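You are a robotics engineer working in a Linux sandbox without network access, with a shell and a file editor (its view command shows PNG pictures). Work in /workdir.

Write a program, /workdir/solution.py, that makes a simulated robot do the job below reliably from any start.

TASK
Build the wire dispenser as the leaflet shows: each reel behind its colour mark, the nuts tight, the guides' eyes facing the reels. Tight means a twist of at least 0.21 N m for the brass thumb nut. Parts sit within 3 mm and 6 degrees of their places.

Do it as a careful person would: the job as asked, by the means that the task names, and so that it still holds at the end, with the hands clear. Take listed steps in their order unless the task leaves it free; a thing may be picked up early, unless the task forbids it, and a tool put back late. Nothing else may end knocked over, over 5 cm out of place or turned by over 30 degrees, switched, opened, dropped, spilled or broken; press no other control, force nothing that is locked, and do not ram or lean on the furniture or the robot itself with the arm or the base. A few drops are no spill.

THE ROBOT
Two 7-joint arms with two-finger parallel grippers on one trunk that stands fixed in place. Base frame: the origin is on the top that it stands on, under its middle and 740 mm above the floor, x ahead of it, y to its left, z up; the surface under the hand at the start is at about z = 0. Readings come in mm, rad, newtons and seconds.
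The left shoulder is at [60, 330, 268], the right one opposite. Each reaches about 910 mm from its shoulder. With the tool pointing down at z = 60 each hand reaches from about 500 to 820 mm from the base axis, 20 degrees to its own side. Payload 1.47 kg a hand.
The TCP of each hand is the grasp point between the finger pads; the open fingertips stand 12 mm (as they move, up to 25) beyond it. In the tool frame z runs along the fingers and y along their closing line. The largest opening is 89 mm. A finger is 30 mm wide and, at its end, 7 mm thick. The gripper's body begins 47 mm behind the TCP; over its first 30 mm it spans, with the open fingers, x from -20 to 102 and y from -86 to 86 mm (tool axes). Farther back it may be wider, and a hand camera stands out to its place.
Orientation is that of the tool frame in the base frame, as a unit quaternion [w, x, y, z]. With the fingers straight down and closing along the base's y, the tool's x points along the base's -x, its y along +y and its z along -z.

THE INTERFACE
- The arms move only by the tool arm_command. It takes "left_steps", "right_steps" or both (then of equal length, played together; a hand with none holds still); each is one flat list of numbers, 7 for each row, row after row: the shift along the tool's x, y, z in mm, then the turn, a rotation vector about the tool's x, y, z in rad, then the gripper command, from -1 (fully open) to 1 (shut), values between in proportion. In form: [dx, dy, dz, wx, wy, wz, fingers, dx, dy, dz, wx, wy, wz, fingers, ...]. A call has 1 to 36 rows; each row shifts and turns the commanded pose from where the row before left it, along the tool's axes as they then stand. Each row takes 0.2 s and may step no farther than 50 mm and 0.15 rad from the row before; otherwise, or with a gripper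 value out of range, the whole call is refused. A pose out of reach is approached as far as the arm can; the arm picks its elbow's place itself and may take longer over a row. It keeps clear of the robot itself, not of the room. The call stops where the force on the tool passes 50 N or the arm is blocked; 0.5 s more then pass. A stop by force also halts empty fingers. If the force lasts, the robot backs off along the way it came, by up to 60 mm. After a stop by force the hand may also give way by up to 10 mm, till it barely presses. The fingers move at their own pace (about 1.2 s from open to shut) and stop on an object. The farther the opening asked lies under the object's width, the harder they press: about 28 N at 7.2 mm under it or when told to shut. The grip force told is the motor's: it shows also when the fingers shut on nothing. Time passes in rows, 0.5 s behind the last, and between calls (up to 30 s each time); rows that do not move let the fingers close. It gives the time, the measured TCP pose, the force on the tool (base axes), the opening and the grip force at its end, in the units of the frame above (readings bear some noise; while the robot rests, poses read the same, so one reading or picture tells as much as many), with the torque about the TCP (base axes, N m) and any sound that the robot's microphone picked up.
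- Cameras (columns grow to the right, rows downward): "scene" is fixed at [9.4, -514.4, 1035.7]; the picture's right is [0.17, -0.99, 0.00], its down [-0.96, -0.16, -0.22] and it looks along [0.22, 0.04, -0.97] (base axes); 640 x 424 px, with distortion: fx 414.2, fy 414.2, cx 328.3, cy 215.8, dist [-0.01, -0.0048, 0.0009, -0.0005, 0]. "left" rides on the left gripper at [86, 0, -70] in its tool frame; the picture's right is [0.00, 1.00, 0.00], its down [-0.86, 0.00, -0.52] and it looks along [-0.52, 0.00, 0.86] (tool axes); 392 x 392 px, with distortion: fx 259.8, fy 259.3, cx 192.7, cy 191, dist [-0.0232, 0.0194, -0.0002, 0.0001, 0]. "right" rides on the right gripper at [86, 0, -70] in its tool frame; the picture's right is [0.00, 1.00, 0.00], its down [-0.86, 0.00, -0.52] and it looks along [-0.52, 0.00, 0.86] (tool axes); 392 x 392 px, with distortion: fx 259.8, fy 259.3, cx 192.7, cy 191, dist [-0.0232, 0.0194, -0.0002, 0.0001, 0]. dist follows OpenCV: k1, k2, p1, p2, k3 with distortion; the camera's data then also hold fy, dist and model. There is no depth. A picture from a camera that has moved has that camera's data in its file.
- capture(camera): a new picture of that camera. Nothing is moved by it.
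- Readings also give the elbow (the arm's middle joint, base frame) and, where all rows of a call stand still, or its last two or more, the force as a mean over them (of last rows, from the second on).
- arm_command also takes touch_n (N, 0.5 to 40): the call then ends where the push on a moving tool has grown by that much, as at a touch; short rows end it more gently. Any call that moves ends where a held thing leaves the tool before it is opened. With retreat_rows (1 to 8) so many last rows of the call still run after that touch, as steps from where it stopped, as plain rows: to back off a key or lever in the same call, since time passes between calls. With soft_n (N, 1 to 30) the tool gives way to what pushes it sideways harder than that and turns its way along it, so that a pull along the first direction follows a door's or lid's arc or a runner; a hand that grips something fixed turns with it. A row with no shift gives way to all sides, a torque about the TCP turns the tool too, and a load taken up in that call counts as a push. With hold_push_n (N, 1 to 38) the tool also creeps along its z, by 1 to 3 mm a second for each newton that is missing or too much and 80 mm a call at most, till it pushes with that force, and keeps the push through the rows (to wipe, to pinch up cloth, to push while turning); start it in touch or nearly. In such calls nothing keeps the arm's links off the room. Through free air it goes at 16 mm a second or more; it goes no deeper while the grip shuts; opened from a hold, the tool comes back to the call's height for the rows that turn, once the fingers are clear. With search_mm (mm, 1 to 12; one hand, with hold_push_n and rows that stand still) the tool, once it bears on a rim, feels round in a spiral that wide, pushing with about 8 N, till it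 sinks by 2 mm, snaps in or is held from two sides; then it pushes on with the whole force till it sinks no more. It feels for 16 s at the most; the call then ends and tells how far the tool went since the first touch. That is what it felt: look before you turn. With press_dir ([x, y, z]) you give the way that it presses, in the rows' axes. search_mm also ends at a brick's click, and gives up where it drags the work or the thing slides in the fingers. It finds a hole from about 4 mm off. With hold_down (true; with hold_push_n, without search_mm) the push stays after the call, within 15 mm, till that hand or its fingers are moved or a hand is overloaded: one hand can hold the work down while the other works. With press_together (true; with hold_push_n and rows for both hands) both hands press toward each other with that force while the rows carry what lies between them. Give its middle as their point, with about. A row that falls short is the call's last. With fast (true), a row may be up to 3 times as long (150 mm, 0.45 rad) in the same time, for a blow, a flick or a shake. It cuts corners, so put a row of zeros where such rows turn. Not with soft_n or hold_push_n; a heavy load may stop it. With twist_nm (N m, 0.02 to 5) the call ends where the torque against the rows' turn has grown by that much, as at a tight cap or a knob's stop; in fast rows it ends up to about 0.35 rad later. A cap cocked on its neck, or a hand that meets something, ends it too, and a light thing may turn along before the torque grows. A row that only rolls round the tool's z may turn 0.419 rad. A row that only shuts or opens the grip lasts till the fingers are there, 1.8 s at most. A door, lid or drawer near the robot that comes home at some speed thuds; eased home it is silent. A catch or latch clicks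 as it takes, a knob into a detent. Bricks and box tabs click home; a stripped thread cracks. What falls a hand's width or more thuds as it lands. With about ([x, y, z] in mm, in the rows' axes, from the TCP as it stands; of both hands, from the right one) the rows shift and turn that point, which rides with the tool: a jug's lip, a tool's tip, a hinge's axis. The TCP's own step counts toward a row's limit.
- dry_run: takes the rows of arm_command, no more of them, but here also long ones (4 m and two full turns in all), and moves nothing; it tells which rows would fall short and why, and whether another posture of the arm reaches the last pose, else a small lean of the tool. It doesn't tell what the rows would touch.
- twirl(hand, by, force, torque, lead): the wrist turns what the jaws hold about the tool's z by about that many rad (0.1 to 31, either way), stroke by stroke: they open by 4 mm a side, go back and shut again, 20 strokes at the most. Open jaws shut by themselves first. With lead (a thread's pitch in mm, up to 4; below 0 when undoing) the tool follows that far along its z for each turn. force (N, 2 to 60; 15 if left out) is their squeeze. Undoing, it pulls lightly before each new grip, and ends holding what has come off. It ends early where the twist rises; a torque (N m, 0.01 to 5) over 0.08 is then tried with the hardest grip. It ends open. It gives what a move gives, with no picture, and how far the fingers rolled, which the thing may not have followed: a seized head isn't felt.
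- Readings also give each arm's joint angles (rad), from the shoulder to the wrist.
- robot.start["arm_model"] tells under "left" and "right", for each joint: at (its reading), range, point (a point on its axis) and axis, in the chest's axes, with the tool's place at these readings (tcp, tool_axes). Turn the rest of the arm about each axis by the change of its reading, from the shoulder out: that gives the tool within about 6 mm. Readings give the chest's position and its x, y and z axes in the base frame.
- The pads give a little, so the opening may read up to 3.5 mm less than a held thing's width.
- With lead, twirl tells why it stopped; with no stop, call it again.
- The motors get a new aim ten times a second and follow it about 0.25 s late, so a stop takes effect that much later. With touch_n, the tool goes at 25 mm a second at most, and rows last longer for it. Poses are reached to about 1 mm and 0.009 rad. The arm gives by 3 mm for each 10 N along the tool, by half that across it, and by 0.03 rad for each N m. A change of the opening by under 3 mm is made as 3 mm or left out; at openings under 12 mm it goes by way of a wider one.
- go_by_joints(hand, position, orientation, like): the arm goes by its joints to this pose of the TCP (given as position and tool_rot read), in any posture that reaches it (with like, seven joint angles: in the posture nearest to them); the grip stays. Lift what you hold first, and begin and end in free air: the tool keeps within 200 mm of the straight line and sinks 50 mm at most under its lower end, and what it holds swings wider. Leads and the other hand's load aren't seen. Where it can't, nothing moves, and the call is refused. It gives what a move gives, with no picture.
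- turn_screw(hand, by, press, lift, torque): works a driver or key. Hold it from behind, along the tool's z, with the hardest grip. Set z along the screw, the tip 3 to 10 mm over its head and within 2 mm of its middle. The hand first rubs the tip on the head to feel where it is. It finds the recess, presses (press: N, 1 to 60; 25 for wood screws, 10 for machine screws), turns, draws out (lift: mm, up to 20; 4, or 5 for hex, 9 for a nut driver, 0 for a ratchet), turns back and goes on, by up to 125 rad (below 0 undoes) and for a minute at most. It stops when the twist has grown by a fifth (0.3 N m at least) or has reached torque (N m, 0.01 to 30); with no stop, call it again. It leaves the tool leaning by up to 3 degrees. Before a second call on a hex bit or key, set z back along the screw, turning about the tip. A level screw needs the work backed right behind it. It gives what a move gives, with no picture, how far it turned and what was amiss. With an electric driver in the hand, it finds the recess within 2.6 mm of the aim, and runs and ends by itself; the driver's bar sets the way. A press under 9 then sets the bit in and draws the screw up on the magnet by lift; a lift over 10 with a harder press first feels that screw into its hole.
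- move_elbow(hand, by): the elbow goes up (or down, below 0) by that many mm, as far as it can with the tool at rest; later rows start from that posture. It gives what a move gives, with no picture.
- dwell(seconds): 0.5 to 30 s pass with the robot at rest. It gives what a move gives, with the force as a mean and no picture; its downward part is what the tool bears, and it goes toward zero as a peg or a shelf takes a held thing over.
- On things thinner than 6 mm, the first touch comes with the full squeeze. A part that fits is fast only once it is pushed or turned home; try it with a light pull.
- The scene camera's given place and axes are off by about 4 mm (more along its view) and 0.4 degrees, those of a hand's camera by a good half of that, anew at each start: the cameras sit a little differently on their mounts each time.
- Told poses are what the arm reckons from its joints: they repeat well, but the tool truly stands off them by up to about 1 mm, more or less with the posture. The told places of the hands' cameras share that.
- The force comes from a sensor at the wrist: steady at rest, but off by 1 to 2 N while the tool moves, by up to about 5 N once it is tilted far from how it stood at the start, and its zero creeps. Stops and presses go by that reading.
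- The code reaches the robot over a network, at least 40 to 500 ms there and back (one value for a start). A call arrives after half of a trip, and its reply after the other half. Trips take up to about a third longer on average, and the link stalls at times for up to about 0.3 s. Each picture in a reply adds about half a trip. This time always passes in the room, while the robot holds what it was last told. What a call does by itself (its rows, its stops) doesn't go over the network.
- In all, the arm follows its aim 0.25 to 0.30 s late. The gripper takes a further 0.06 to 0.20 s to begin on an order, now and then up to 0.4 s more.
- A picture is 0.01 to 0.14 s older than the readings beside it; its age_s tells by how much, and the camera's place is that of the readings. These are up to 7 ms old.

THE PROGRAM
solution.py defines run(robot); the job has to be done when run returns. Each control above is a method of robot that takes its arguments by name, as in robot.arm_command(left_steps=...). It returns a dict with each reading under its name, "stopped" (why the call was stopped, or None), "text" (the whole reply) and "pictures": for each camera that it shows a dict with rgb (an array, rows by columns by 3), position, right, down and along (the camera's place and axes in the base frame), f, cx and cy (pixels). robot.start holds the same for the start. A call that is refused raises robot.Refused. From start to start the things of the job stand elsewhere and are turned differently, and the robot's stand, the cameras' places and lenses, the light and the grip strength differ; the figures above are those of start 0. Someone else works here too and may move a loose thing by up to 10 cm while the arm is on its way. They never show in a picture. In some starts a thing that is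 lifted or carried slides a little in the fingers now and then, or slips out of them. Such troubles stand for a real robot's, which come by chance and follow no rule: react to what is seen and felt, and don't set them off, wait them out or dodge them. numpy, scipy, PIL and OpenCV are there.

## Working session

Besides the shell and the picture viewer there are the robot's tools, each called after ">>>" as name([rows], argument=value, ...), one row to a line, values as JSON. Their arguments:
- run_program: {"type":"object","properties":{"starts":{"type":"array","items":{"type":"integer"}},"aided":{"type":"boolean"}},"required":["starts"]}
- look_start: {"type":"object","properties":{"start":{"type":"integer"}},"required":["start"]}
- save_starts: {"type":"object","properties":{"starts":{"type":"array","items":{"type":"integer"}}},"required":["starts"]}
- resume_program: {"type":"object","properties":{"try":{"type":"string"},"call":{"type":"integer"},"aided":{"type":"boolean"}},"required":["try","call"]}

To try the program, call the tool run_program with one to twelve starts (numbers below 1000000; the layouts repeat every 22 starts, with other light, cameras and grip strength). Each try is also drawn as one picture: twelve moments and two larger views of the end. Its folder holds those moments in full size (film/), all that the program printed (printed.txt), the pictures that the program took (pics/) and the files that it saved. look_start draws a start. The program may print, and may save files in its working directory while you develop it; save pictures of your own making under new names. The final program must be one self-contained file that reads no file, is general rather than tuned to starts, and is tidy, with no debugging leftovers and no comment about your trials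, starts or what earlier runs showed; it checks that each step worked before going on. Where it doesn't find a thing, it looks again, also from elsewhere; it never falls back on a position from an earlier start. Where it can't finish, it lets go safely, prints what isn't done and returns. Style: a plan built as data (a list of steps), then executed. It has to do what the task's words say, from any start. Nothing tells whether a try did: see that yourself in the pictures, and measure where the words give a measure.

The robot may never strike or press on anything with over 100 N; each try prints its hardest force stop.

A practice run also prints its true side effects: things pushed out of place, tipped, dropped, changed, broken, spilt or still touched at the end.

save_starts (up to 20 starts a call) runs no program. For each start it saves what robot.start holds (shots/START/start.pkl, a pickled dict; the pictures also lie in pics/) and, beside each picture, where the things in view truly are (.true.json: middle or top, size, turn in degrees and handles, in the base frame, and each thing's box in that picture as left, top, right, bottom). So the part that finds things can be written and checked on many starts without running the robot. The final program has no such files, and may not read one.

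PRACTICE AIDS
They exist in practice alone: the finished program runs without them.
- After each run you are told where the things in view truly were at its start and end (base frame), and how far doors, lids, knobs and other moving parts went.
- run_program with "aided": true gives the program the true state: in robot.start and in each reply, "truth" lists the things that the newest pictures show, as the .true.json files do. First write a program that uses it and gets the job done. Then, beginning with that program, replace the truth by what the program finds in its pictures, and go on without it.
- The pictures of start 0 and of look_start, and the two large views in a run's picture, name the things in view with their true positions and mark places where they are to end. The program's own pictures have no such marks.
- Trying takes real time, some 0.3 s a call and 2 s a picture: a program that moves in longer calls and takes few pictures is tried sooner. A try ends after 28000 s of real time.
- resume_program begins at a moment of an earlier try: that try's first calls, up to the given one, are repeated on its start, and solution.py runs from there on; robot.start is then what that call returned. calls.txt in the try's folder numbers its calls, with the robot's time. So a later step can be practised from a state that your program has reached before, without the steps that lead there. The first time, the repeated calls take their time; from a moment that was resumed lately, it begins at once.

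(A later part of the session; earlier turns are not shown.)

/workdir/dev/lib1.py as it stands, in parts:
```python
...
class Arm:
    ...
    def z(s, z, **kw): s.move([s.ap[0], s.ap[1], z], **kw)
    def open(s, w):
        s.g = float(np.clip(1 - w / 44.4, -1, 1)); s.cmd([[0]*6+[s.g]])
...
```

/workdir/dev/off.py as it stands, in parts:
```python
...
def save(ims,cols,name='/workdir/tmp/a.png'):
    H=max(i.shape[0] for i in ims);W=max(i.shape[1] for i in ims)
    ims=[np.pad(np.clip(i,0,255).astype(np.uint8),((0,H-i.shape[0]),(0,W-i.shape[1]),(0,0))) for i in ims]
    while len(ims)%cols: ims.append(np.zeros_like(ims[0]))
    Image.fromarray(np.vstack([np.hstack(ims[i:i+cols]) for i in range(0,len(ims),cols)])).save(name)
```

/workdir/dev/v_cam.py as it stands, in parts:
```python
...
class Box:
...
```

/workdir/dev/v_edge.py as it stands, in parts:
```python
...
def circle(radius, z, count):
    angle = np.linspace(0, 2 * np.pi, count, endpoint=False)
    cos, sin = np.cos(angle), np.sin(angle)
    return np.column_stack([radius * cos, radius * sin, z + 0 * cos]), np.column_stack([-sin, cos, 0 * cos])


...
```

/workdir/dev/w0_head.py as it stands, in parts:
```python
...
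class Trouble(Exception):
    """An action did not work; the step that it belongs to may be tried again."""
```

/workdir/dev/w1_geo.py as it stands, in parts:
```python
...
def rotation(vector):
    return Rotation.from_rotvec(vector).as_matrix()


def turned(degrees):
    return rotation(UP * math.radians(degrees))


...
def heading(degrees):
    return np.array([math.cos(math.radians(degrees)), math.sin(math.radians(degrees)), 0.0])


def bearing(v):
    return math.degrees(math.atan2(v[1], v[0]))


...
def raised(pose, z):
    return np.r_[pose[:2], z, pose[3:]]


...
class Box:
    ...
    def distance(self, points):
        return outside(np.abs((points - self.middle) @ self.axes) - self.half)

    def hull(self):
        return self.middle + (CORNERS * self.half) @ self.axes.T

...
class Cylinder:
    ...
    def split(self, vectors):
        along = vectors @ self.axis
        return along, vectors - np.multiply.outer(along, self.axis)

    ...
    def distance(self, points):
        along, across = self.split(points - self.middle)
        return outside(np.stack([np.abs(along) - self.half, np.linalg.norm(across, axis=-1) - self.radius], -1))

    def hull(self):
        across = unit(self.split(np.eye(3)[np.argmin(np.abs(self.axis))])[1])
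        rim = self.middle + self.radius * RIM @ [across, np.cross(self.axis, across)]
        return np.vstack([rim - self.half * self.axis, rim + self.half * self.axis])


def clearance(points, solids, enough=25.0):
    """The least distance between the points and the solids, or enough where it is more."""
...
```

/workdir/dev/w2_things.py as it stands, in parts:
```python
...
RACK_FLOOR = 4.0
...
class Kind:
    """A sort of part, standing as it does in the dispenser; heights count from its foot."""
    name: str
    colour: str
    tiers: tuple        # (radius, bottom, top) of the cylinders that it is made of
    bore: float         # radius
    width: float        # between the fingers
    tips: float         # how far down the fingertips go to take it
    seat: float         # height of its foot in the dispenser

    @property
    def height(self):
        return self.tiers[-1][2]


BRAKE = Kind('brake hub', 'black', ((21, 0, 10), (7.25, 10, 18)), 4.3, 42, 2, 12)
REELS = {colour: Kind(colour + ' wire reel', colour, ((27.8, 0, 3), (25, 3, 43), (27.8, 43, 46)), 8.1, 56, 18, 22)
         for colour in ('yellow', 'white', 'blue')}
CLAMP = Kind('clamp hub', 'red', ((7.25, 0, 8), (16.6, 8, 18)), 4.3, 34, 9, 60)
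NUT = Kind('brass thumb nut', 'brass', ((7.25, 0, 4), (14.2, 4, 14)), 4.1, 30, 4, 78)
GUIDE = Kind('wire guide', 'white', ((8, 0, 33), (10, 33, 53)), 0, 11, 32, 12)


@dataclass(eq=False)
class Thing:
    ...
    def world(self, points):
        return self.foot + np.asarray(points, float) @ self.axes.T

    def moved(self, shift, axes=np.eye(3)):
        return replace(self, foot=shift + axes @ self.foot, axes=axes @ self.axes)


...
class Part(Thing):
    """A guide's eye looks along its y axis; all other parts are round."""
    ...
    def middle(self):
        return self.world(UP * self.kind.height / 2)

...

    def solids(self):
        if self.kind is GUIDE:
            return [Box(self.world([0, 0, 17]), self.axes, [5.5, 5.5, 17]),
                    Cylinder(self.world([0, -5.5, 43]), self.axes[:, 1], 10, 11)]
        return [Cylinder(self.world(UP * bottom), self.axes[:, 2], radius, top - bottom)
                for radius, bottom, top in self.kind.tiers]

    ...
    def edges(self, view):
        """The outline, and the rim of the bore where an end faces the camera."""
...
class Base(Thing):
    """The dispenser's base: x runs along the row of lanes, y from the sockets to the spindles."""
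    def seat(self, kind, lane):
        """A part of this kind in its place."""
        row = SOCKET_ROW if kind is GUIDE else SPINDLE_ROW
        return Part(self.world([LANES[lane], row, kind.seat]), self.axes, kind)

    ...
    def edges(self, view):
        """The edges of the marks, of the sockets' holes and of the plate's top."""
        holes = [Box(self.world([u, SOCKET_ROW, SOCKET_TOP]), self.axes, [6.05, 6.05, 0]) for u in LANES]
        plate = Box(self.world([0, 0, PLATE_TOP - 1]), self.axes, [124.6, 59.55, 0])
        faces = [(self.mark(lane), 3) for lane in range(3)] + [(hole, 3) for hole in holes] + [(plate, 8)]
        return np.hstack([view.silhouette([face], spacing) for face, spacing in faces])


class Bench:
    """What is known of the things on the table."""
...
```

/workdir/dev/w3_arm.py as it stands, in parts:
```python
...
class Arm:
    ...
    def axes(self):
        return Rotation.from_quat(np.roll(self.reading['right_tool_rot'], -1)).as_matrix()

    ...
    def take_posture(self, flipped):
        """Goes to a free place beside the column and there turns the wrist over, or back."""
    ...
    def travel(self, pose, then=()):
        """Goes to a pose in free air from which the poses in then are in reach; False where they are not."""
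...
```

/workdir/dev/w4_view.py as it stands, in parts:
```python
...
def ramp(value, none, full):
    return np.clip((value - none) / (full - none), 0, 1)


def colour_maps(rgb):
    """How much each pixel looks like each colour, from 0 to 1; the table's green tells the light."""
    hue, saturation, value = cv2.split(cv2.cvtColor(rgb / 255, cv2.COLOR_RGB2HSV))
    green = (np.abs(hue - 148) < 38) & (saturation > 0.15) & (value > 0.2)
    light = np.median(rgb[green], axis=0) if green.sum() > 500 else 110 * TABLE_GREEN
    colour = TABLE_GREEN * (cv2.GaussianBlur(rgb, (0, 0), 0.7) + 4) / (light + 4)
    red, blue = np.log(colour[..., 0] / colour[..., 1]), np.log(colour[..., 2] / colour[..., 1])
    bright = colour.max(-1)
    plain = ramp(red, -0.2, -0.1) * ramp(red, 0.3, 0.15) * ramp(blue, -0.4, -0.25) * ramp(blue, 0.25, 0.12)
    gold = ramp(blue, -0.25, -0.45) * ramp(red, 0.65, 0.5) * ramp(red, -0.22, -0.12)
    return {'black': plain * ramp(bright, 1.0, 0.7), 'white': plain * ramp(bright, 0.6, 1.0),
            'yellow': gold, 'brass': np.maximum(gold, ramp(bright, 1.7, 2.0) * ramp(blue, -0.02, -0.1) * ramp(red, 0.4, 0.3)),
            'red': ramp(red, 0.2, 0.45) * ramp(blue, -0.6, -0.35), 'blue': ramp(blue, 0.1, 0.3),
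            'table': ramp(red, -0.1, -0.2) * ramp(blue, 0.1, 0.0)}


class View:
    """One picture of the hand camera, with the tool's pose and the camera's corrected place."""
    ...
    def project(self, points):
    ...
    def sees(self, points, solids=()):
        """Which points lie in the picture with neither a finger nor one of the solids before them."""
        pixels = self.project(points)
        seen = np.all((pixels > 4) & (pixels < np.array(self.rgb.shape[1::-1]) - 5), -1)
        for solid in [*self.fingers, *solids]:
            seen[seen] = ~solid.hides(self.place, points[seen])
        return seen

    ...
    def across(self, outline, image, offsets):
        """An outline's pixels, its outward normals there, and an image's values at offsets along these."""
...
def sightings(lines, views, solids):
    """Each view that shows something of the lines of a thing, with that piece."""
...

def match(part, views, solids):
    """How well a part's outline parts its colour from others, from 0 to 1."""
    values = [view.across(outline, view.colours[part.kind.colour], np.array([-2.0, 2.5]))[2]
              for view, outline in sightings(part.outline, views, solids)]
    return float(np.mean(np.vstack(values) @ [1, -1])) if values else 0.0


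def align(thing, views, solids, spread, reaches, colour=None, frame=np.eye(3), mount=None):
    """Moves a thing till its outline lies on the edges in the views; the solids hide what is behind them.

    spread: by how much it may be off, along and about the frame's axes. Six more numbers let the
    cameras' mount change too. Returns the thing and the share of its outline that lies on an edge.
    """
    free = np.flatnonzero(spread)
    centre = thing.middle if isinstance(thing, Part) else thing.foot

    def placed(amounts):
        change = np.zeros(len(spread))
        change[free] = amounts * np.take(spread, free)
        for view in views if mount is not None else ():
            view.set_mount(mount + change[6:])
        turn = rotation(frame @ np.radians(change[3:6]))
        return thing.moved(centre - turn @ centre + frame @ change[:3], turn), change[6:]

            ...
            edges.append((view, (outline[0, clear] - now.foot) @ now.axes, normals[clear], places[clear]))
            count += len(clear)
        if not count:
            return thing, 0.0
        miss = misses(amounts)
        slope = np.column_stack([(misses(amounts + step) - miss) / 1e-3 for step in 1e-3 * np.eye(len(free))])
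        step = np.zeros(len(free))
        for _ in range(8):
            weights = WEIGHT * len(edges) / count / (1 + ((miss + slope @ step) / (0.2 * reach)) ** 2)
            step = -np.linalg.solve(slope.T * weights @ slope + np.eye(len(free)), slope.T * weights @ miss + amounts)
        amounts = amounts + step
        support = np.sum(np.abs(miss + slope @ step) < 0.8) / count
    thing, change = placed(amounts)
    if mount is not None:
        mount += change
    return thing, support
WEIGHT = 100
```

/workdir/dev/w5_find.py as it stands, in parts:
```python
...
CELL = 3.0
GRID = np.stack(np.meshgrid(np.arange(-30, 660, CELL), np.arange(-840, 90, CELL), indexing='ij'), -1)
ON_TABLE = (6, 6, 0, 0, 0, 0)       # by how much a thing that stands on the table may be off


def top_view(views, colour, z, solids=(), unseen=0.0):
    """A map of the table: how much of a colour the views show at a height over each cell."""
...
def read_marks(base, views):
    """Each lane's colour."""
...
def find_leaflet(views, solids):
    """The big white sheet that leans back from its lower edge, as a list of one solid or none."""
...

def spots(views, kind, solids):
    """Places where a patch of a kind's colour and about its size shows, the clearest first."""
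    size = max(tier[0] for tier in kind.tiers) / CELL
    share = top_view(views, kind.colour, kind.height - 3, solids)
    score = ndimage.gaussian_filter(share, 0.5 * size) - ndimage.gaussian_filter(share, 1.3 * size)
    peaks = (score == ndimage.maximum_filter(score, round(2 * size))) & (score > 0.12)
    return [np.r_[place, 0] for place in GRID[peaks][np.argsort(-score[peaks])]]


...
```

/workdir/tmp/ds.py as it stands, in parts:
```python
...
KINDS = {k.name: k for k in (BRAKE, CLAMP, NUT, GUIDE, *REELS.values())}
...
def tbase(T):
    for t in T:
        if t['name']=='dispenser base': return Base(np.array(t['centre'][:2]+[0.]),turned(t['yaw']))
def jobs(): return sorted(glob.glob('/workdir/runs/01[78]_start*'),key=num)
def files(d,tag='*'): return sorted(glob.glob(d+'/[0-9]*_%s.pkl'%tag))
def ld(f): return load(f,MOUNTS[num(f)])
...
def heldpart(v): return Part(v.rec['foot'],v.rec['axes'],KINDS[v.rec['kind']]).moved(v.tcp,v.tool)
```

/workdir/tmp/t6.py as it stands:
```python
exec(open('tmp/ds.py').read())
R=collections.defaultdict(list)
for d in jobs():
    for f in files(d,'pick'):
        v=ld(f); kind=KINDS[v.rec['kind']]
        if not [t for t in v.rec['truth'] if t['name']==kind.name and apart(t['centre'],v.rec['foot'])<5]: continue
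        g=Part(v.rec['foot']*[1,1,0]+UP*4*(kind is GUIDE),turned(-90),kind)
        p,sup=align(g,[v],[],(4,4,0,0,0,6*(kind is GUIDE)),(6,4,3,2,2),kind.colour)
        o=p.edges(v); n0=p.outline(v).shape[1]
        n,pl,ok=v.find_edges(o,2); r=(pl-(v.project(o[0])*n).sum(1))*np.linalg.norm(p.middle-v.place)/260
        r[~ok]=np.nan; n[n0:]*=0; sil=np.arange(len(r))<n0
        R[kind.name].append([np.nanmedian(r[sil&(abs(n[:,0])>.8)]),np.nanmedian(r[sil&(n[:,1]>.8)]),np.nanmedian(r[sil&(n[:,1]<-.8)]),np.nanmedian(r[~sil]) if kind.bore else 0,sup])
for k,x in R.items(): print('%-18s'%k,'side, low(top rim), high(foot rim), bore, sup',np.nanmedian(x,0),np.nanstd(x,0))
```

```bash
cd /workdir; cat > tmp/t9.py <<'E'
exec(open('tmp/ds.py').read())
col=[Cylinder([60,-330,0],UP,66,15),Cylinder([60,-330,0],UP,48,330)]
R=collections.defaultdict(list); Q=collections.defaultdict(list); odd=[]; rng=np.random.default_rng(0)
for d in jobs():
    base=None; F=files(d); prev=None
    for i,f in enumerate(F):
        if not ('held' in f or 'seated' in f or 'base' in f): continue
        v=ld(f); T=v.rec['truth']; base=tbase(T) or base
        if base is None: continue
        b=Bench(); b.base=base; b.fitted=[(KINDS[k],l) for k,l in v.rec['fitted']]
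        if 'held' in f:
            if 'pick' in F[i-1]: prev=None; continue
            kind=KINDS[v.rec['kind']]
            solids=col+b.solids()[1:]+heldpart(v).solids()
            g=Base(base.foot+np.r_[rng.normal(0,1,2),0],turned(base.yaw+rng.normal(0,0.3)))
            q,s=align(g,[v],solids,(3,3,0,0,0,1),(5,3,2,2))
            lane=len([1 for k,l in b.fitted if k.seat==kind.seat and k.width==kind.width])
            e=q.seat(kind,lane).foot-base.seat(kind,lane).foot
            R[kind.name.split()[-1]+kind.name[0]*(kind.width<50)].append([*(e@v.tool)[:2],s,np.nan if prev is None else np.linalg.norm(e-prev)]); prev=e
            if s<0.6 or np.linalg.norm(e)>2.5: odd.append((f[14:],e,round(s,2)))
        elif 'seated' in f:
            kind=KINDS[v.rec['kind']]; lane=v.rec['lane']
            q,s=align(base,[v],col+b.solids()[1:],(3,3,0,0,0,1),(5,3,2,2)); b.base=q
            b.fitted=b.fitted[:-1]; p=q.seat(kind,lane); solids=col+b.solids()[1:]
            a,sup=align(p,[v],solids,(0.7,0.7,4,0,0,0),(4,3,2,2))
            Q[kind.name.split()[-1]+kind.name[0]*(kind.width<50)].append([match(p,[v],solids),sup,a.foot[2]-p.foot[2],s])
for k,x in R.items():
    x=np.array(x); print('%-8s'%k,'mean',x.mean(0)[:2],'sd',x.std(0)[:2],'sup',np.percentile(x[:,2],[0,5,50]),'step',np.nanpercentile(x[:,3],[50,95,100]))
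for o in odd[:20]: print(*o)
for k,x in Q.items():
    x=np.array(x); print('%-8s'%k,'match',np.percentile(x[:,0],[0,5,50]),'sup',np.percentile(x[:,1],[0,5,50]),'dz',np.percentile(x[:,2],[0,5,50,95,100]),'base',np.percentile(x[:,3],[0,50]))
E
python tmp/t9.py
```

```text
hubb     mean [-0.    0.02] sd [0.65 0.84] sup [0.89 0.91 0.99] step [0.24 0.45 0.62]
reel     mean [0.24 0.04] sd [0.75 0.74] sup [0.85 0.89 0.98] step [0.24 0.48 0.61]
hubc     mean [ 0.48 -0.13] sd [0.79 0.82] sup [0.77 0.93 0.99] step [0.22 0.47 3.39]
nutb     mean [0.5  0.16] sd [0.67 0.67] sup [0.77 0.82 0.93] step [0.24 0.49 0.97]
guidew   mean [ 0.6 -0.1] sd [0.75 0.85] sup [0.51 0.77 0.93] step [0.26 2.11 3.85]
018_start1/093_held.pkl [ 1.21  2.42 -0.  ] 0.69
018_start3/080_held.pkl [-1.02 -0.14  0.  ] 0.51
018_start7/087_held.pkl [ 0.93  2.58 -0.  ] 0.7
018_start8/044_held.pkl [0.33 3.01 0.  ] 0.77
hubb     match [0.65 0.67 0.9 ] sup [0.85 0.87 0.94] dz [-2.12 -1.92 -0.88  0.04  0.3 ] base [0.95 0.99]
reel     match [0.14 0.22 0.85] sup [0.81 0.85 0.95] dz [-1.07 -0.45  0.19  0.61  0.7 ] base [0.87 0.98]
hubc     match [0.5  0.52 0.99] sup [0.8  0.84 0.89] dz [-1.11 -0.77  0.13  0.98  1.09] base [0.92 0.99]
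nutb     match [0.07 0.15 0.71] sup [0.28 0.35 0.69] dz [-1.54 -1.25 -0.05  0.73  4.32] base [0.88 0.96]
guidew   match [0.01 0.01 0.1 ] sup [0.52 0.73 0.84] dz [-2.75 -2.46 -1.33  0.25  1.01] base [0.85 0.93]
```

```bash
cd /workdir; cat > tmp/t10.py <<'E'
exec(open('tmp/ds.py').read())
col=[Cylinder([60,-330,0],UP,66,15),Cylinder([60,-330,0],UP,48,330)]
Q=collections.defaultdict(list)
def feats(p,v,solids):
    a,sup=align(p,[v],solids,(0.5,0.5,2,0,0,0),(2,2))
    S=list(sightings(a.outline,[v],solids))
    if not S: return None
    o=S[0][1]
    ins=v.across(o,v.colours[p.kind.colour],np.array([-3.]))[2].mean()
    val=v.across(o,v.rgb,np.array([-1.5,1.5]))[2]; st=np.linalg.norm(val[:,0]-val[:,1],axis=1)
    return [ins,sup,np.median(st),a.foot[2]-p.foot[2]]
for d in jobs():
    base=None
    for f in files(d,'seated'):
        v=ld(f); T=v.rec['truth']; base=tbase(T) or base
        b=Bench(); b.base=base; b.fitted=[(KINDS[k],l) for k,l in v.rec['fitted']]
        kind=KINDS[v.rec['kind']]; lane=v.rec['lane']
        q,s=align(base,[v],col+b.solids()[1:],(3,3,0,0,0,1),(5,3,2,2)); b.base=q
        nxt={BRAKE:list(REELS.values())[lane],CLAMP:NUT,NUT:GUIDE,GUIDE:None}.get(kind,CLAMP)
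        negs=[(nxt,lane)]*(nxt is not None)+[(kind,lane+1)]*(lane<2 and kind in (BRAKE,GUIDE))
        for k,l in negs:
            x=feats(q.seat(k,l),v,col+b.solids()[1:])
            if x: Q[k.name,'neg'].append(x)
        b.fitted=b.fitted[:-1]; Q[kind.name,'pos'].append(feats(q.seat(kind,lane),v,col+b.solids()[1:]))
for k,x in sorted(Q.items()):
    x=np.array(x); q=[0,5,50] if k[1]=='pos' else [100,95,50]; print('%-18s %s'%k,len(x),'in',np.percentile(x[:,0],q),'sup',np.percentile(x[:,1],q),'step',np.percentile(x[:,2],q),'dz',np.percentile(x[:,3],[0,100]))
E
python tmp/t10.py
```

```text
blue wire reel     neg 12 in [0.08 0.08 0.  ] sup [0.27 0.26 0.19] step [14.41 12.66  9.03] dz [-0.43  1.72]
blue wire reel     pos 10 in [1. 1. 1.] sup [0.77 0.79 0.96] step [64.68 64.78 72.66] dz [-0.6   0.44]
brake hub          neg 24 in [0. 0. 0.] sup [0.16 0.1  0.02] step [3.51 3.45 2.44] dz [-1.29  0.61]
brake hub          pos 36 in [0.94 0.99 1.  ] sup [0.83 0.87 0.94] step [ 67.13  82.04 106.31] dz [-1.59  0.42]
brass thumb nut    neg 30 in [0.36 0.34 0.04] sup [0.48 0.45 0.19] step [34.65 31.71 20.  ] dz [-2.98 -0.33]
brass thumb nut    pos 30 in [0.31 0.53 1.  ] sup [0.23 0.26 0.68] step [11.51 15.38 74.79] dz [-0.66  3.58]
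clamp hub          neg 32 in [0. 0. 0.] sup [0.35 0.2  0.09] step [5.92 4.43 2.76] dz [-1.77  2.22]
clamp hub          pos 30 in [0.84 0.85 1.  ] sup [0.76 0.83 0.89] step [ 63.83  68.6  117.77] dz [-1.1   0.87]
white wire reel    neg 12 in [0.92 0.91 0.69] sup [0.29 0.27 0.2 ] step [13.13 12.68  6.7 ] dz [-1.21  1.9 ]
white wire reel    pos 11 in [0.99 0.99 1.  ] sup [0.84 0.84 0.94] step [ 86.34 100.44 167.65] dz [-0.38  0.44]
wire guide         neg 50 in [1.   0.85 0.17] sup [0.6  0.55 0.24] step [110.2   72.14   5.14] dz [-2.16  2.04]
wire guide         pos 30 in [0.96 0.96 1.  ] sup [0.45 0.63 0.82] step [ 44.93  51.45 123.92] dz [-1.81  1.03]
yellow wire reel   neg 12 in [0.08 0.07 0.  ] sup [0.31 0.29 0.22] step [14.93 14.85  7.46] dz [-0.88  1.27]
yellow wire reel   pos 11 in [1. 1. 1.] sup [0.87 0.87 0.92] step [ 70.35  77.47 107.23] dz [-0.69  0.83]
```

```bash
cd /workdir
grep -h "^felt" runs/018_start*/trace.txt | sed -E 's/stopped in row [0-9] \(right hand\)://; s/; the commanded.*one//' | cut -c1-150; cp dev/w2_things.py tmp/w2.bak; sed -i 's/((7.25, 0, 4), (14.2, 4, 14))/((7.25, 0, 4), (14.8, 4, 13), (14.2, 13, 14))/' dev/w2_things.py; python tmp/t10.py | grep nut;  python tmp/t6.py 2>&1 | grep nut
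```

```text
felt [ 0.6 -0.1  0.2] None None
felt [-1.2 -0.3  0.8] None [-1.4, -0.2, -66.5]
felt [ 0.3 -2.   0. ]  it sank and bears again, or is held from two sides [0.3, -2.2, 0.1]
felt [ 0.1 -3.5 -0.5]  it sank and bears again, or is held from two sides [-0.1, -3.4, 0.0]
felt [0.4 0.2 0.5] None None
felt [ 0.4 -0.   0.4] None None
felt [-0.5 -2.8 -0.6]  it sank and bears again, or is held from two sides [-0.8, -2.8, -0.1]
felt [ 0.2 -0.5 -0.1] None None
felt [ 0.5 -1.3 -0.3]  it sank and bears again, or is held from two sides [0.4, -1.5, 0.0]
felt [-0.5  0.6 -0.2] None [-0.5, 0.4, -67.1]
felt [0.4 0.3 0.2] None None
felt [ 0.1  0.4 -0.3] None None
felt [ 0.4 -1.6 -0.9]  it sank and bears again, or is held from two sides [0.6, -1.4, -0.1]
felt [ 0.2 -0.9 -1. ]  it sank and bears again, or is held from two sides [-0.2, -0.8, -11.0]
felt [-0.   0.6  0.1] None None
felt [-0.2  0.7 -0.2]  it sank and bears again, or is held from two sides [-0.1, 0.2, -0.2]
felt [ 1.7  0.9 -0.2]  it sank and bears again, or is held from two sides [1.4, 1.2, 0.1]
felt [-0.8 -1.1  0.5]  it sank and bears again, or is held from two sides [-1.5, -0.5, 0.3]
felt [-0.7 -0.7  0. ]  it sank and bears again, or is held from two sides [-0.5, -0.7, -0.2]
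felt [-2.  -1.1 -0.6]  it sank and bears again, or is held from two sides [-1.8, -1.2, -0.6]
brass thumb nut    neg 30 in [0.49 0.45 0.05] sup [0.48 0.46 0.3 ] step [66.14 57.96 42.59] dz [-2.89 -1.21]
brass thumb nut    pos 30 in [0.21 0.54 1.  ] sup [0.21 0.28 0.76] step [11.09 14.27 88.3 ] dz [-0.95  3.15]
brass thumb nut    side, low(top rim), high(foot rim), bore, sup [-0.48 -0.15 -0.45 -0.08  0.87] [0.16 0.07 0.23 0.17 0.05]
```

```bash
cd /workdir; cat > tmp/t11.py <<'E'
exec(open('tmp/ds.py').read())
col=[Cylinder([60,-330,0],UP,66,15),Cylinder([60,-330,0],UP,48,330)]
L=[];G=[]
for d in jobs():
    base=None
    for f in files(d,'seated'):
        v=ld(f); T=v.rec['truth']; base=tbase(T) or base
        kind=KINDS[v.rec['kind']]; lane=v.rec['lane']
        if kind not in (NUT,GUIDE): continue
        b=Bench(); b.base=base; b.fitted=[(KINDS[k],l) for k,l in v.rec['fitted']]
        q,s=align(base,[v],col+b.solids()[1:],(3,3,0,0,0,1),(5,3,2,2)); b.base=q
        b.fitted=b.fitted[:-1]; p=q.seat(kind,lane); a,sup=align(p,[v],col+b.solids()[1:],(0.5,0.5,2,0,0,0),(2,2))
        im=cv2.resize(v.rgb,None,fx=5,fy=5,interpolation=cv2.INTER_CUBIC)
        for x in np.round((v.project(p.edges(v)[0])+.5)*5-.5).astype(int): cv2.circle(im,tuple(map(int,x)),1,(0,255,255),-1)
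        c=v.project(p.middle).astype(int)*5
        (L if kind is NUT else G).append((sup,im[c[1]-140:c[1]+170,c[0]-155:c[0]+155].copy()))
L.sort(key=lambda x:x[0]); G.sort(key=lambda x:x[0]); print([round(x[0],2) for x in L[:8]+G[:4]])
save([x[1] for x in L[:8]+G[:4]],4)
E
python tmp/t11.py
```

```text
[np.float64(0.21), np.float64(0.27), np.float64(0.3), np.float64(0.62), np.float64(0.63), np.float64(0.63), np.float64(0.69), np.float64(0.69), np.float64(0.45), np.float64(0.62), np.float64(0.65), np.float64(0.74)]
```

View /workdir/tmp/a.png

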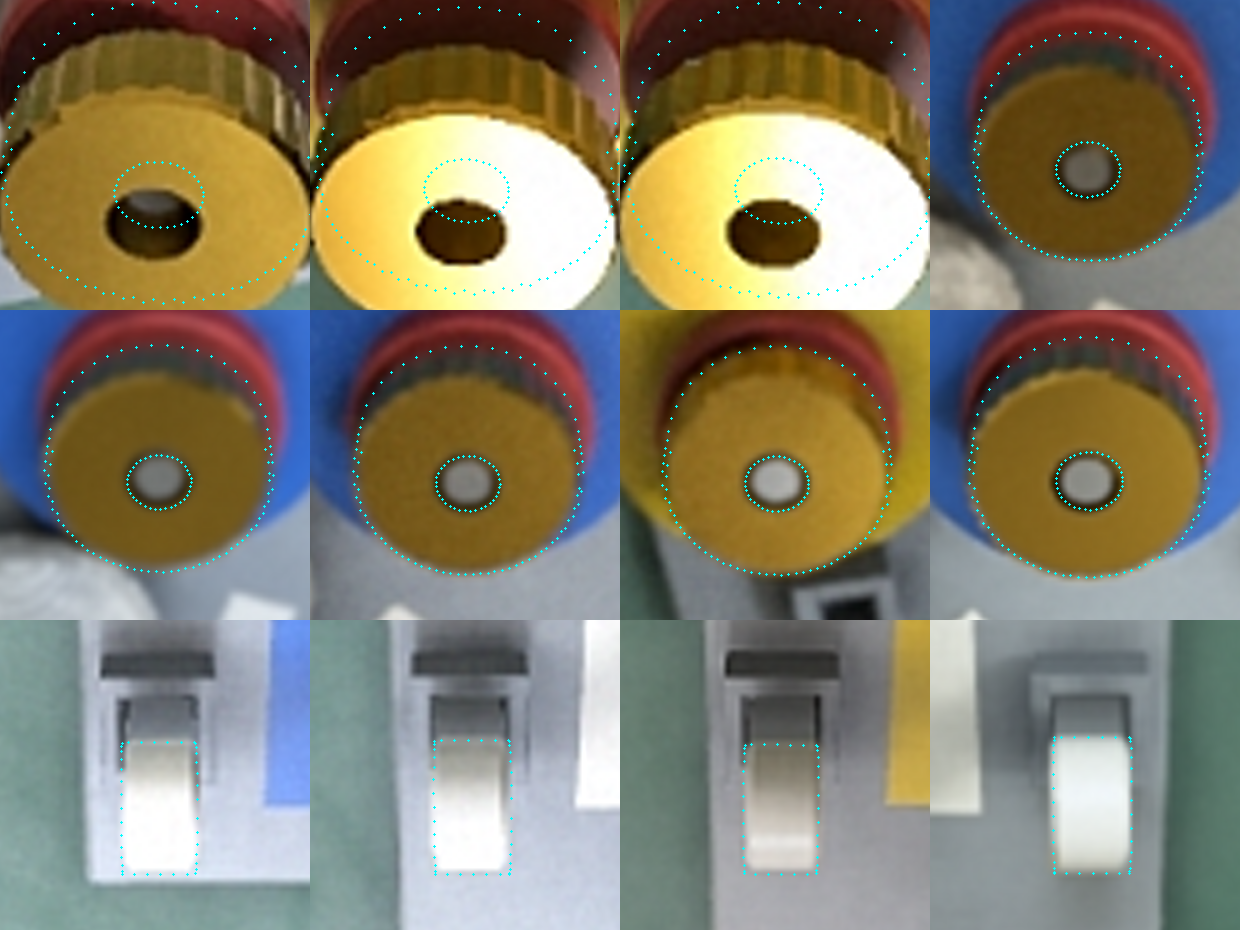

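```bash
cd /workdir; python - <<'E'
s=open('dev/w4_view.py').read()
s=s.replace("WEIGHT = 100\n","").replace("weights = WEIGHT * len(edges) / count /","weights = 100 * len(edges) / count /")
s=s.replace("""    return {'black': plain * ramp(bright, 1.0, 0.7), 'white': plain * ramp(bright, 0.6, 1.0),
            'yellow': gold, 'brass': np.maximum(gold, ramp(bright, 1.7, 2.0) * ramp(blue, -0.02, -0.1) * ramp(red, 0.4, 0.3)),
""","""    glare = ramp(rgb[..., 1], 235, 250)
    return {'black': plain * ramp(bright, 1.0, 0.7), 'white': plain * ramp(bright, 0.6, 1.0),
            'yellow': gold, 'brass': np.maximum(gold, glare),
""")
a=s.index('def match('); b=s.index('def align(')
s=s[:a]+'''def match(part, views, solids):
    """How well a part's outline parts its colour from others, from 0 to 1; less where no view shows most of it."""
    values, most = [np.zeros((1, 2))], 0.0
    for view, outline in sightings(part.outline, views, solids):
        values.append(view.across(outline, view.colours[part.kind.colour], np.array([-2.0, 2.5]))[2])
        most = max(most, outline.shape[1] / part.outline(view).shape[1])
    return float(np.mean(np.vstack(values) @ [1, -1])) * min(1.0, most / 0.7)


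def sharpness(part, view):
    """How strong the steps are at a part's upper and lower edges in a view."""
    edges = part.edges(view)
    _, normals, values = view.across(edges, view.rgb, np.array([-1.0, 1.0]))
    steps = np.linalg.norm(values[:, 0] - values[:, 1], axis=1)
    return np.average(np.log(steps + 3), weights=normals[:, 1] ** 4 * view.sees(edges[0]) + 1e-9)


'''+s[b:]
s=s.replace("def align(thing, views, solids, spread, reaches, colour=None, frame=np.eye(3), mount=None):","def align(thing, views, solids, spread, reaches, colour=None, mount=None):")
s=s.replace("""    spread: by how much it may be off, along and about the frame's axes. Six more numbers let the
    cameras' mount change too.""","""    spread: by how much it may be off, along and about x, y and z. Six more numbers let the
    camera's mount change too.""")
s=s.replace("rotation(frame @ np.radians(change[3:6]))","rotation(np.radians(change[3:6]))").replace("+ frame @ change[:3], turn)","+ change[:3], turn)")
open('dev/w4_view.py','w').write(s)

s=open('dev/w5_find.py').read()
a=s.index('def spots(')
s=s[:a].replace("ON_TABLE = (6, 6, 0, 0, 0, 0)       # by how much a thing that stands on the table may be off\n","")+'''def spots(views, kind, z, solids):
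    """Places where a patch of a kind's colour and about its size shows at a height, the clearest first."""
    size = kind.radius / CELL
    share = top_view(views, kind.colour, z, solids)
    score = ndimage.gaussian_filter(share, 0.5 * size) - ndimage.gaussian_filter(share, 1.3 * size)
    peaks = (score == ndimage.maximum_filter(score, round(2 * size))) & (score > 0.12)
    return [np.r_[place, 0] for place in GRID[peaks][np.argsort(-score[peaks])][:12]]


def best_fit(guesses, views, solids, spread, reaches):
    """The part that matches the views best once each guess is aligned, and how well it does."""
    def rated(guess):
        part, support = align(guess, views, solids, spread, reaches, guess.kind.colour)
        free = clearance(part.middle[None], solids) > 4 and part.lowest > -3
        return part, free * math.sqrt(max(0.0, match(part, views, solids)) * support)

    return max(map(rated, guesses), key=lambda found: found[1])


def standing(kind, spot, views, solids):
    """A part that stands at a spot as the kit was laid out."""
    if kind is GUIDE:
        guesses = [Part(spot + UP * RACK_FLOOR, turned(yaw), kind) for yaw in (0, 45, 90, 135)]
    else:
        guesses = [Part(spot, np.eye(3), kind)]
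    return best_fit(guesses, views, solids, (6, 6, 0, 0, 0, 30 * (kind is GUIDE)), (6, 4, 3, 2, 2))


def fallen(kind, spot, views, solids):
    """A part that rests at a spot in any way."""
    ways = [(0, 0), *itertools.product(range(0, 360, 45), (40, 90)), (0, 180)]
    if kind is GUIDE:
        ways = [*itertools.product(range(0, 180, 45), [0]), *itertools.product(range(0, 360, 20), [90])]
    parts = [Part(np.zeros(3), turned(yaw) @ rotation([math.radians(tilt), 0, 0]), kind) for yaw, tilt in ways]
    guesses = [part.moved(spot - raised(part.middle, part.lowest)) for part in parts]
    part, quality = best_fit(guesses, views, solids, (8, 8, 5, 15, 15, 15), (9, 6, 4, 3, 2, 2))
    if kind in REELS.values() and part.tilt > 90:
        part = Part(part.world(UP * kind.height), part.axes * [1, -1, -1], kind)
    if part.tilt < 6:
        part = Part(part.foot, turned(part.yaw), kind)
    return part, quality
'''
open('dev/w5_find.py','w').write(s)

s=open('dev/w2_things.py').read()
s=s.replace('''        return self.tiers[-1][2]

''','''        return self.tiers[-1][2]

    @property
    def radius(self):
        return max(tier[0] for tier in self.tiers)

''')
s=s.replace('''    def solids(self):
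        if self.kind is GUIDE:''','''    @property
    def lowest(self):
        return min(solid.hull()[:, 2].min() for solid in self.solids())

    def solids(self):
        if self.kind is GUIDE:''')
s=s.replace('''11, 32, 12)
''','''11, 32, 12)
KIT = {**{kind: 1 for kind in REELS.values()}, GUIDE: 3, BRAKE: 3, CLAMP: 3, NUT: 3}
''')
open('dev/w2_things.py','w').write(s)
E
cat > dev/w6_eyes.py <<'E'


# ---------------------------------------------------------------- the eyes

STATIONS = [[(310, -690, 280, 0, -15), (330, -560, 280, 0, -15), (340, -430, 280, 0, -15),
             (335, -290, 280, 0, -15), (320, -140, 280, 0, -15)],
            [(220, -90, 280, 70, -15), (300, -230, 260, 90, -10), (310, -400, 260, 90, -10),
             (300, -480, 260, -90, -10), (250, -620, 260, -90, -15), (130, -680, 280, -90, -15)]]
CLEAR = 0.55            # a part that matches the pictures this well is taken to be there


class Eyes:
    """Keeps the bench up to date from pictures of the hand camera."""

    def __init__(self, arm, bench):
        self.arm, self.bench = arm, bench
        self.mount = np.zeros(6)
        self.column = [Cylinder(arm.column, UP, 66, 15), Cylinder(arm.column, UP, 48, 330)]

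    def look(self):
        return View(self.arm.robot.capture(camera='right')['pictures']['right'], self.arm.reading, self.mount)

    def look_from(self, poses):
        return [self.look() for pose in poses if self.arm.travel(np.array(pose, float))]

    def look_round(self, point, turns):
        """Views from about over a point, with the camera on several sides of it."""
        side = bearing(point - self.arm.column)
        place = self.arm.column + max(self.arm.radius(point), INNER_RADIUS + 10) * heading(side)
        return self.look_from([*place[:2], CRUISE, side + turn, 0] for turn in turns)

    def screens(self, but=None):
        """All that may hide something: everything but the plate."""
        return self.column + self.bench.solids(but)[1:]

    def survey(self):
        """Finds the base and all loose parts; looks from more places where something is missing."""
        if self.arm.flipped:
            self.arm.take_posture(False)
        bench, views = self.bench, []
        known = bench.loose if bench.marks else None
        for stations in STATIONS:
            views += self.look_from(stations)
            bench.loose = []
            found = bench.base and self.find_base(views, 6)
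            if not found:
                base, support = find_base(views, self.column)
                if support < 0.5:
                    continue
                bench.base = base
            if not bench.marks:
                views += self.calibrate(views)
                bench.marks = read_marks(bench.base, views)
                bench.fixtures = find_leaflet(views, self.column + bench.base.solids())
            if all([self.find_parts(kind, views, known) for kind in KIT]):
                return
        if not bench.marks:
            raise Trouble('the base is not to be seen')

    def calibrate(self, views):
        """Works out how the camera sits on the hand from the base seen from all sides; returns the new views."""
        base = self.bench.base
        close = self.look_round(base.foot, (80, 0, -90, -170))
        self.bench.base, _ = align(base, views + close, self.screens(), (5, 5, 0, 0, 0, 2, 3, 3, 4, 0.3, 0.3, 0.3),
                                   (7, 5, 3, 2, 2), mount=self.mount)
        return close

    def find_parts(self, kind, views, known):
        """Adds the loose parts of a kind to the bench; True where none is missing.

        A part that is not where one was known to stand may have fallen, and is looked at closely.
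        """
        bench = self.bench
        missing = KIT[kind] - sum(other is kind for other, _ in bench.fitted)
        if not missing:
            return True
        found = [standing(kind, spot, views, self.screens())
                 for spot in spots(views, kind, kind.height - 3, self.screens())]
        for part, quality in sorted(found, key=lambda entry: -entry[1]):
            stayed = known is None or any(old.kind is kind and old.tilt < 1 and np.linalg.norm(old.foot - part.foot) < 3
                                          for old in known)
            if missing and quality > CLEAR and stayed and clearance(part.middle[None], self.screens()) > 4:
                bench.loose.append(part)
                missing -= 1
                if kind is GUIDE and known is None:
                    bench.fixtures.append(Box(raised(part.foot, 8), part.axes, [27, 15, 8]))
        if missing:
            found = [fallen(kind, spot, views, self.screens()) for spot in spots(views, kind, kind.radius, self.screens())[:5]]
            for part, quality in sorted(found, key=lambda entry: -entry[1]):
                if missing and quality > CLEAR - 0.15:
                    close = self.look_round(part.middle, (100, 0, -100))
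                    part, quality = fallen(kind, raised(part.middle, max(0, part.lowest)), close or views, self.screens())
                    if quality > CLEAR:
                        bench.loose.append(part)
                        missing -= 1
        return not missing

    def find_base(self, views, leeway, held=None):
        """Corrects the base's place, which may be off by about leeway; False where it is not there."""
        screens = self.screens() + (self.in_hand(held).solids() if held else [])
        base, support = align(self.bench.base, views, screens, (leeway, leeway, 0, 0, 0, leeway / 3),
                              [*range(round(1.5 * leeway), 2, -1), 2, 2])
        if support > 0.6:
            self.bench.base = base
        return support > 0.6

    def find_again(self, part):
        """Corrects a loose part's place; False where it is no longer there."""
        turn = 6 * (part.kind is GUIDE or part.tilt > 1)
        seen, quality = best_fit([part], [self.look()], self.screens(but=part), (3, 3, 0, 0, 0, turn), (6, 4, 3, 2, 2))
        if quality > CLEAR:
            part.foot, part.axes = seen.foot, seen.axes
        return quality > CLEAR

    def in_hand(self, held):
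        return held.moved(self.arm.position, self.arm.axes)

    def find_held(self, held, view):
        """Corrects how far a round part has slid down in the fingers; False where it lies otherwise."""
        part = self.in_hand(held)
        score, slide = max((sharpness(part.moved(-UP * slide), view), slide) for slide in np.arange(-6, 16, 0.5))
        if abs(slide) > 2:
            held.foot = held.foot - slide * UP @ self.arm.axes
        return score > 2.6

    def shows(self, part):
        """Whether a part is seen at its place in the dispenser, from here or else from another side."""
        def there(view):
            self.find_base([view], 2)
            screens = [solid for solid in self.screens() if solid.distance(part.middle) > -6 or solid.radius < 5]
            return align(part, [view], screens, (0.7, 0.7, 1.5, 0, 0, 0), (2, 2))[1] > (0.42 if part.kind is GUIDE else 0.52)

        return there(self.look()) or any(there(view) for view in self.look_round(part.foot, [-60, 60]))
E
grep -n "def is_seated\|self.eyes\." dev/w7_job.py
```

```text
57:        self.eyes.survey()
66:                self.eyes.survey()
78:            if not self.eyes.find_again(part):
79:                self.eyes.survey()
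105:        if self.arm.opening < kind.width - 6 or not self.eyes.find_held(self.held):
108:            self.eyes.survey()
129:            self.eyes.find_base(self.held)
156:        if not self.eyes.is_seated(kind, lane):
185:        self.eyes.is_seated(NUT, lane)
208:            self.eyes.find_base(None)
```

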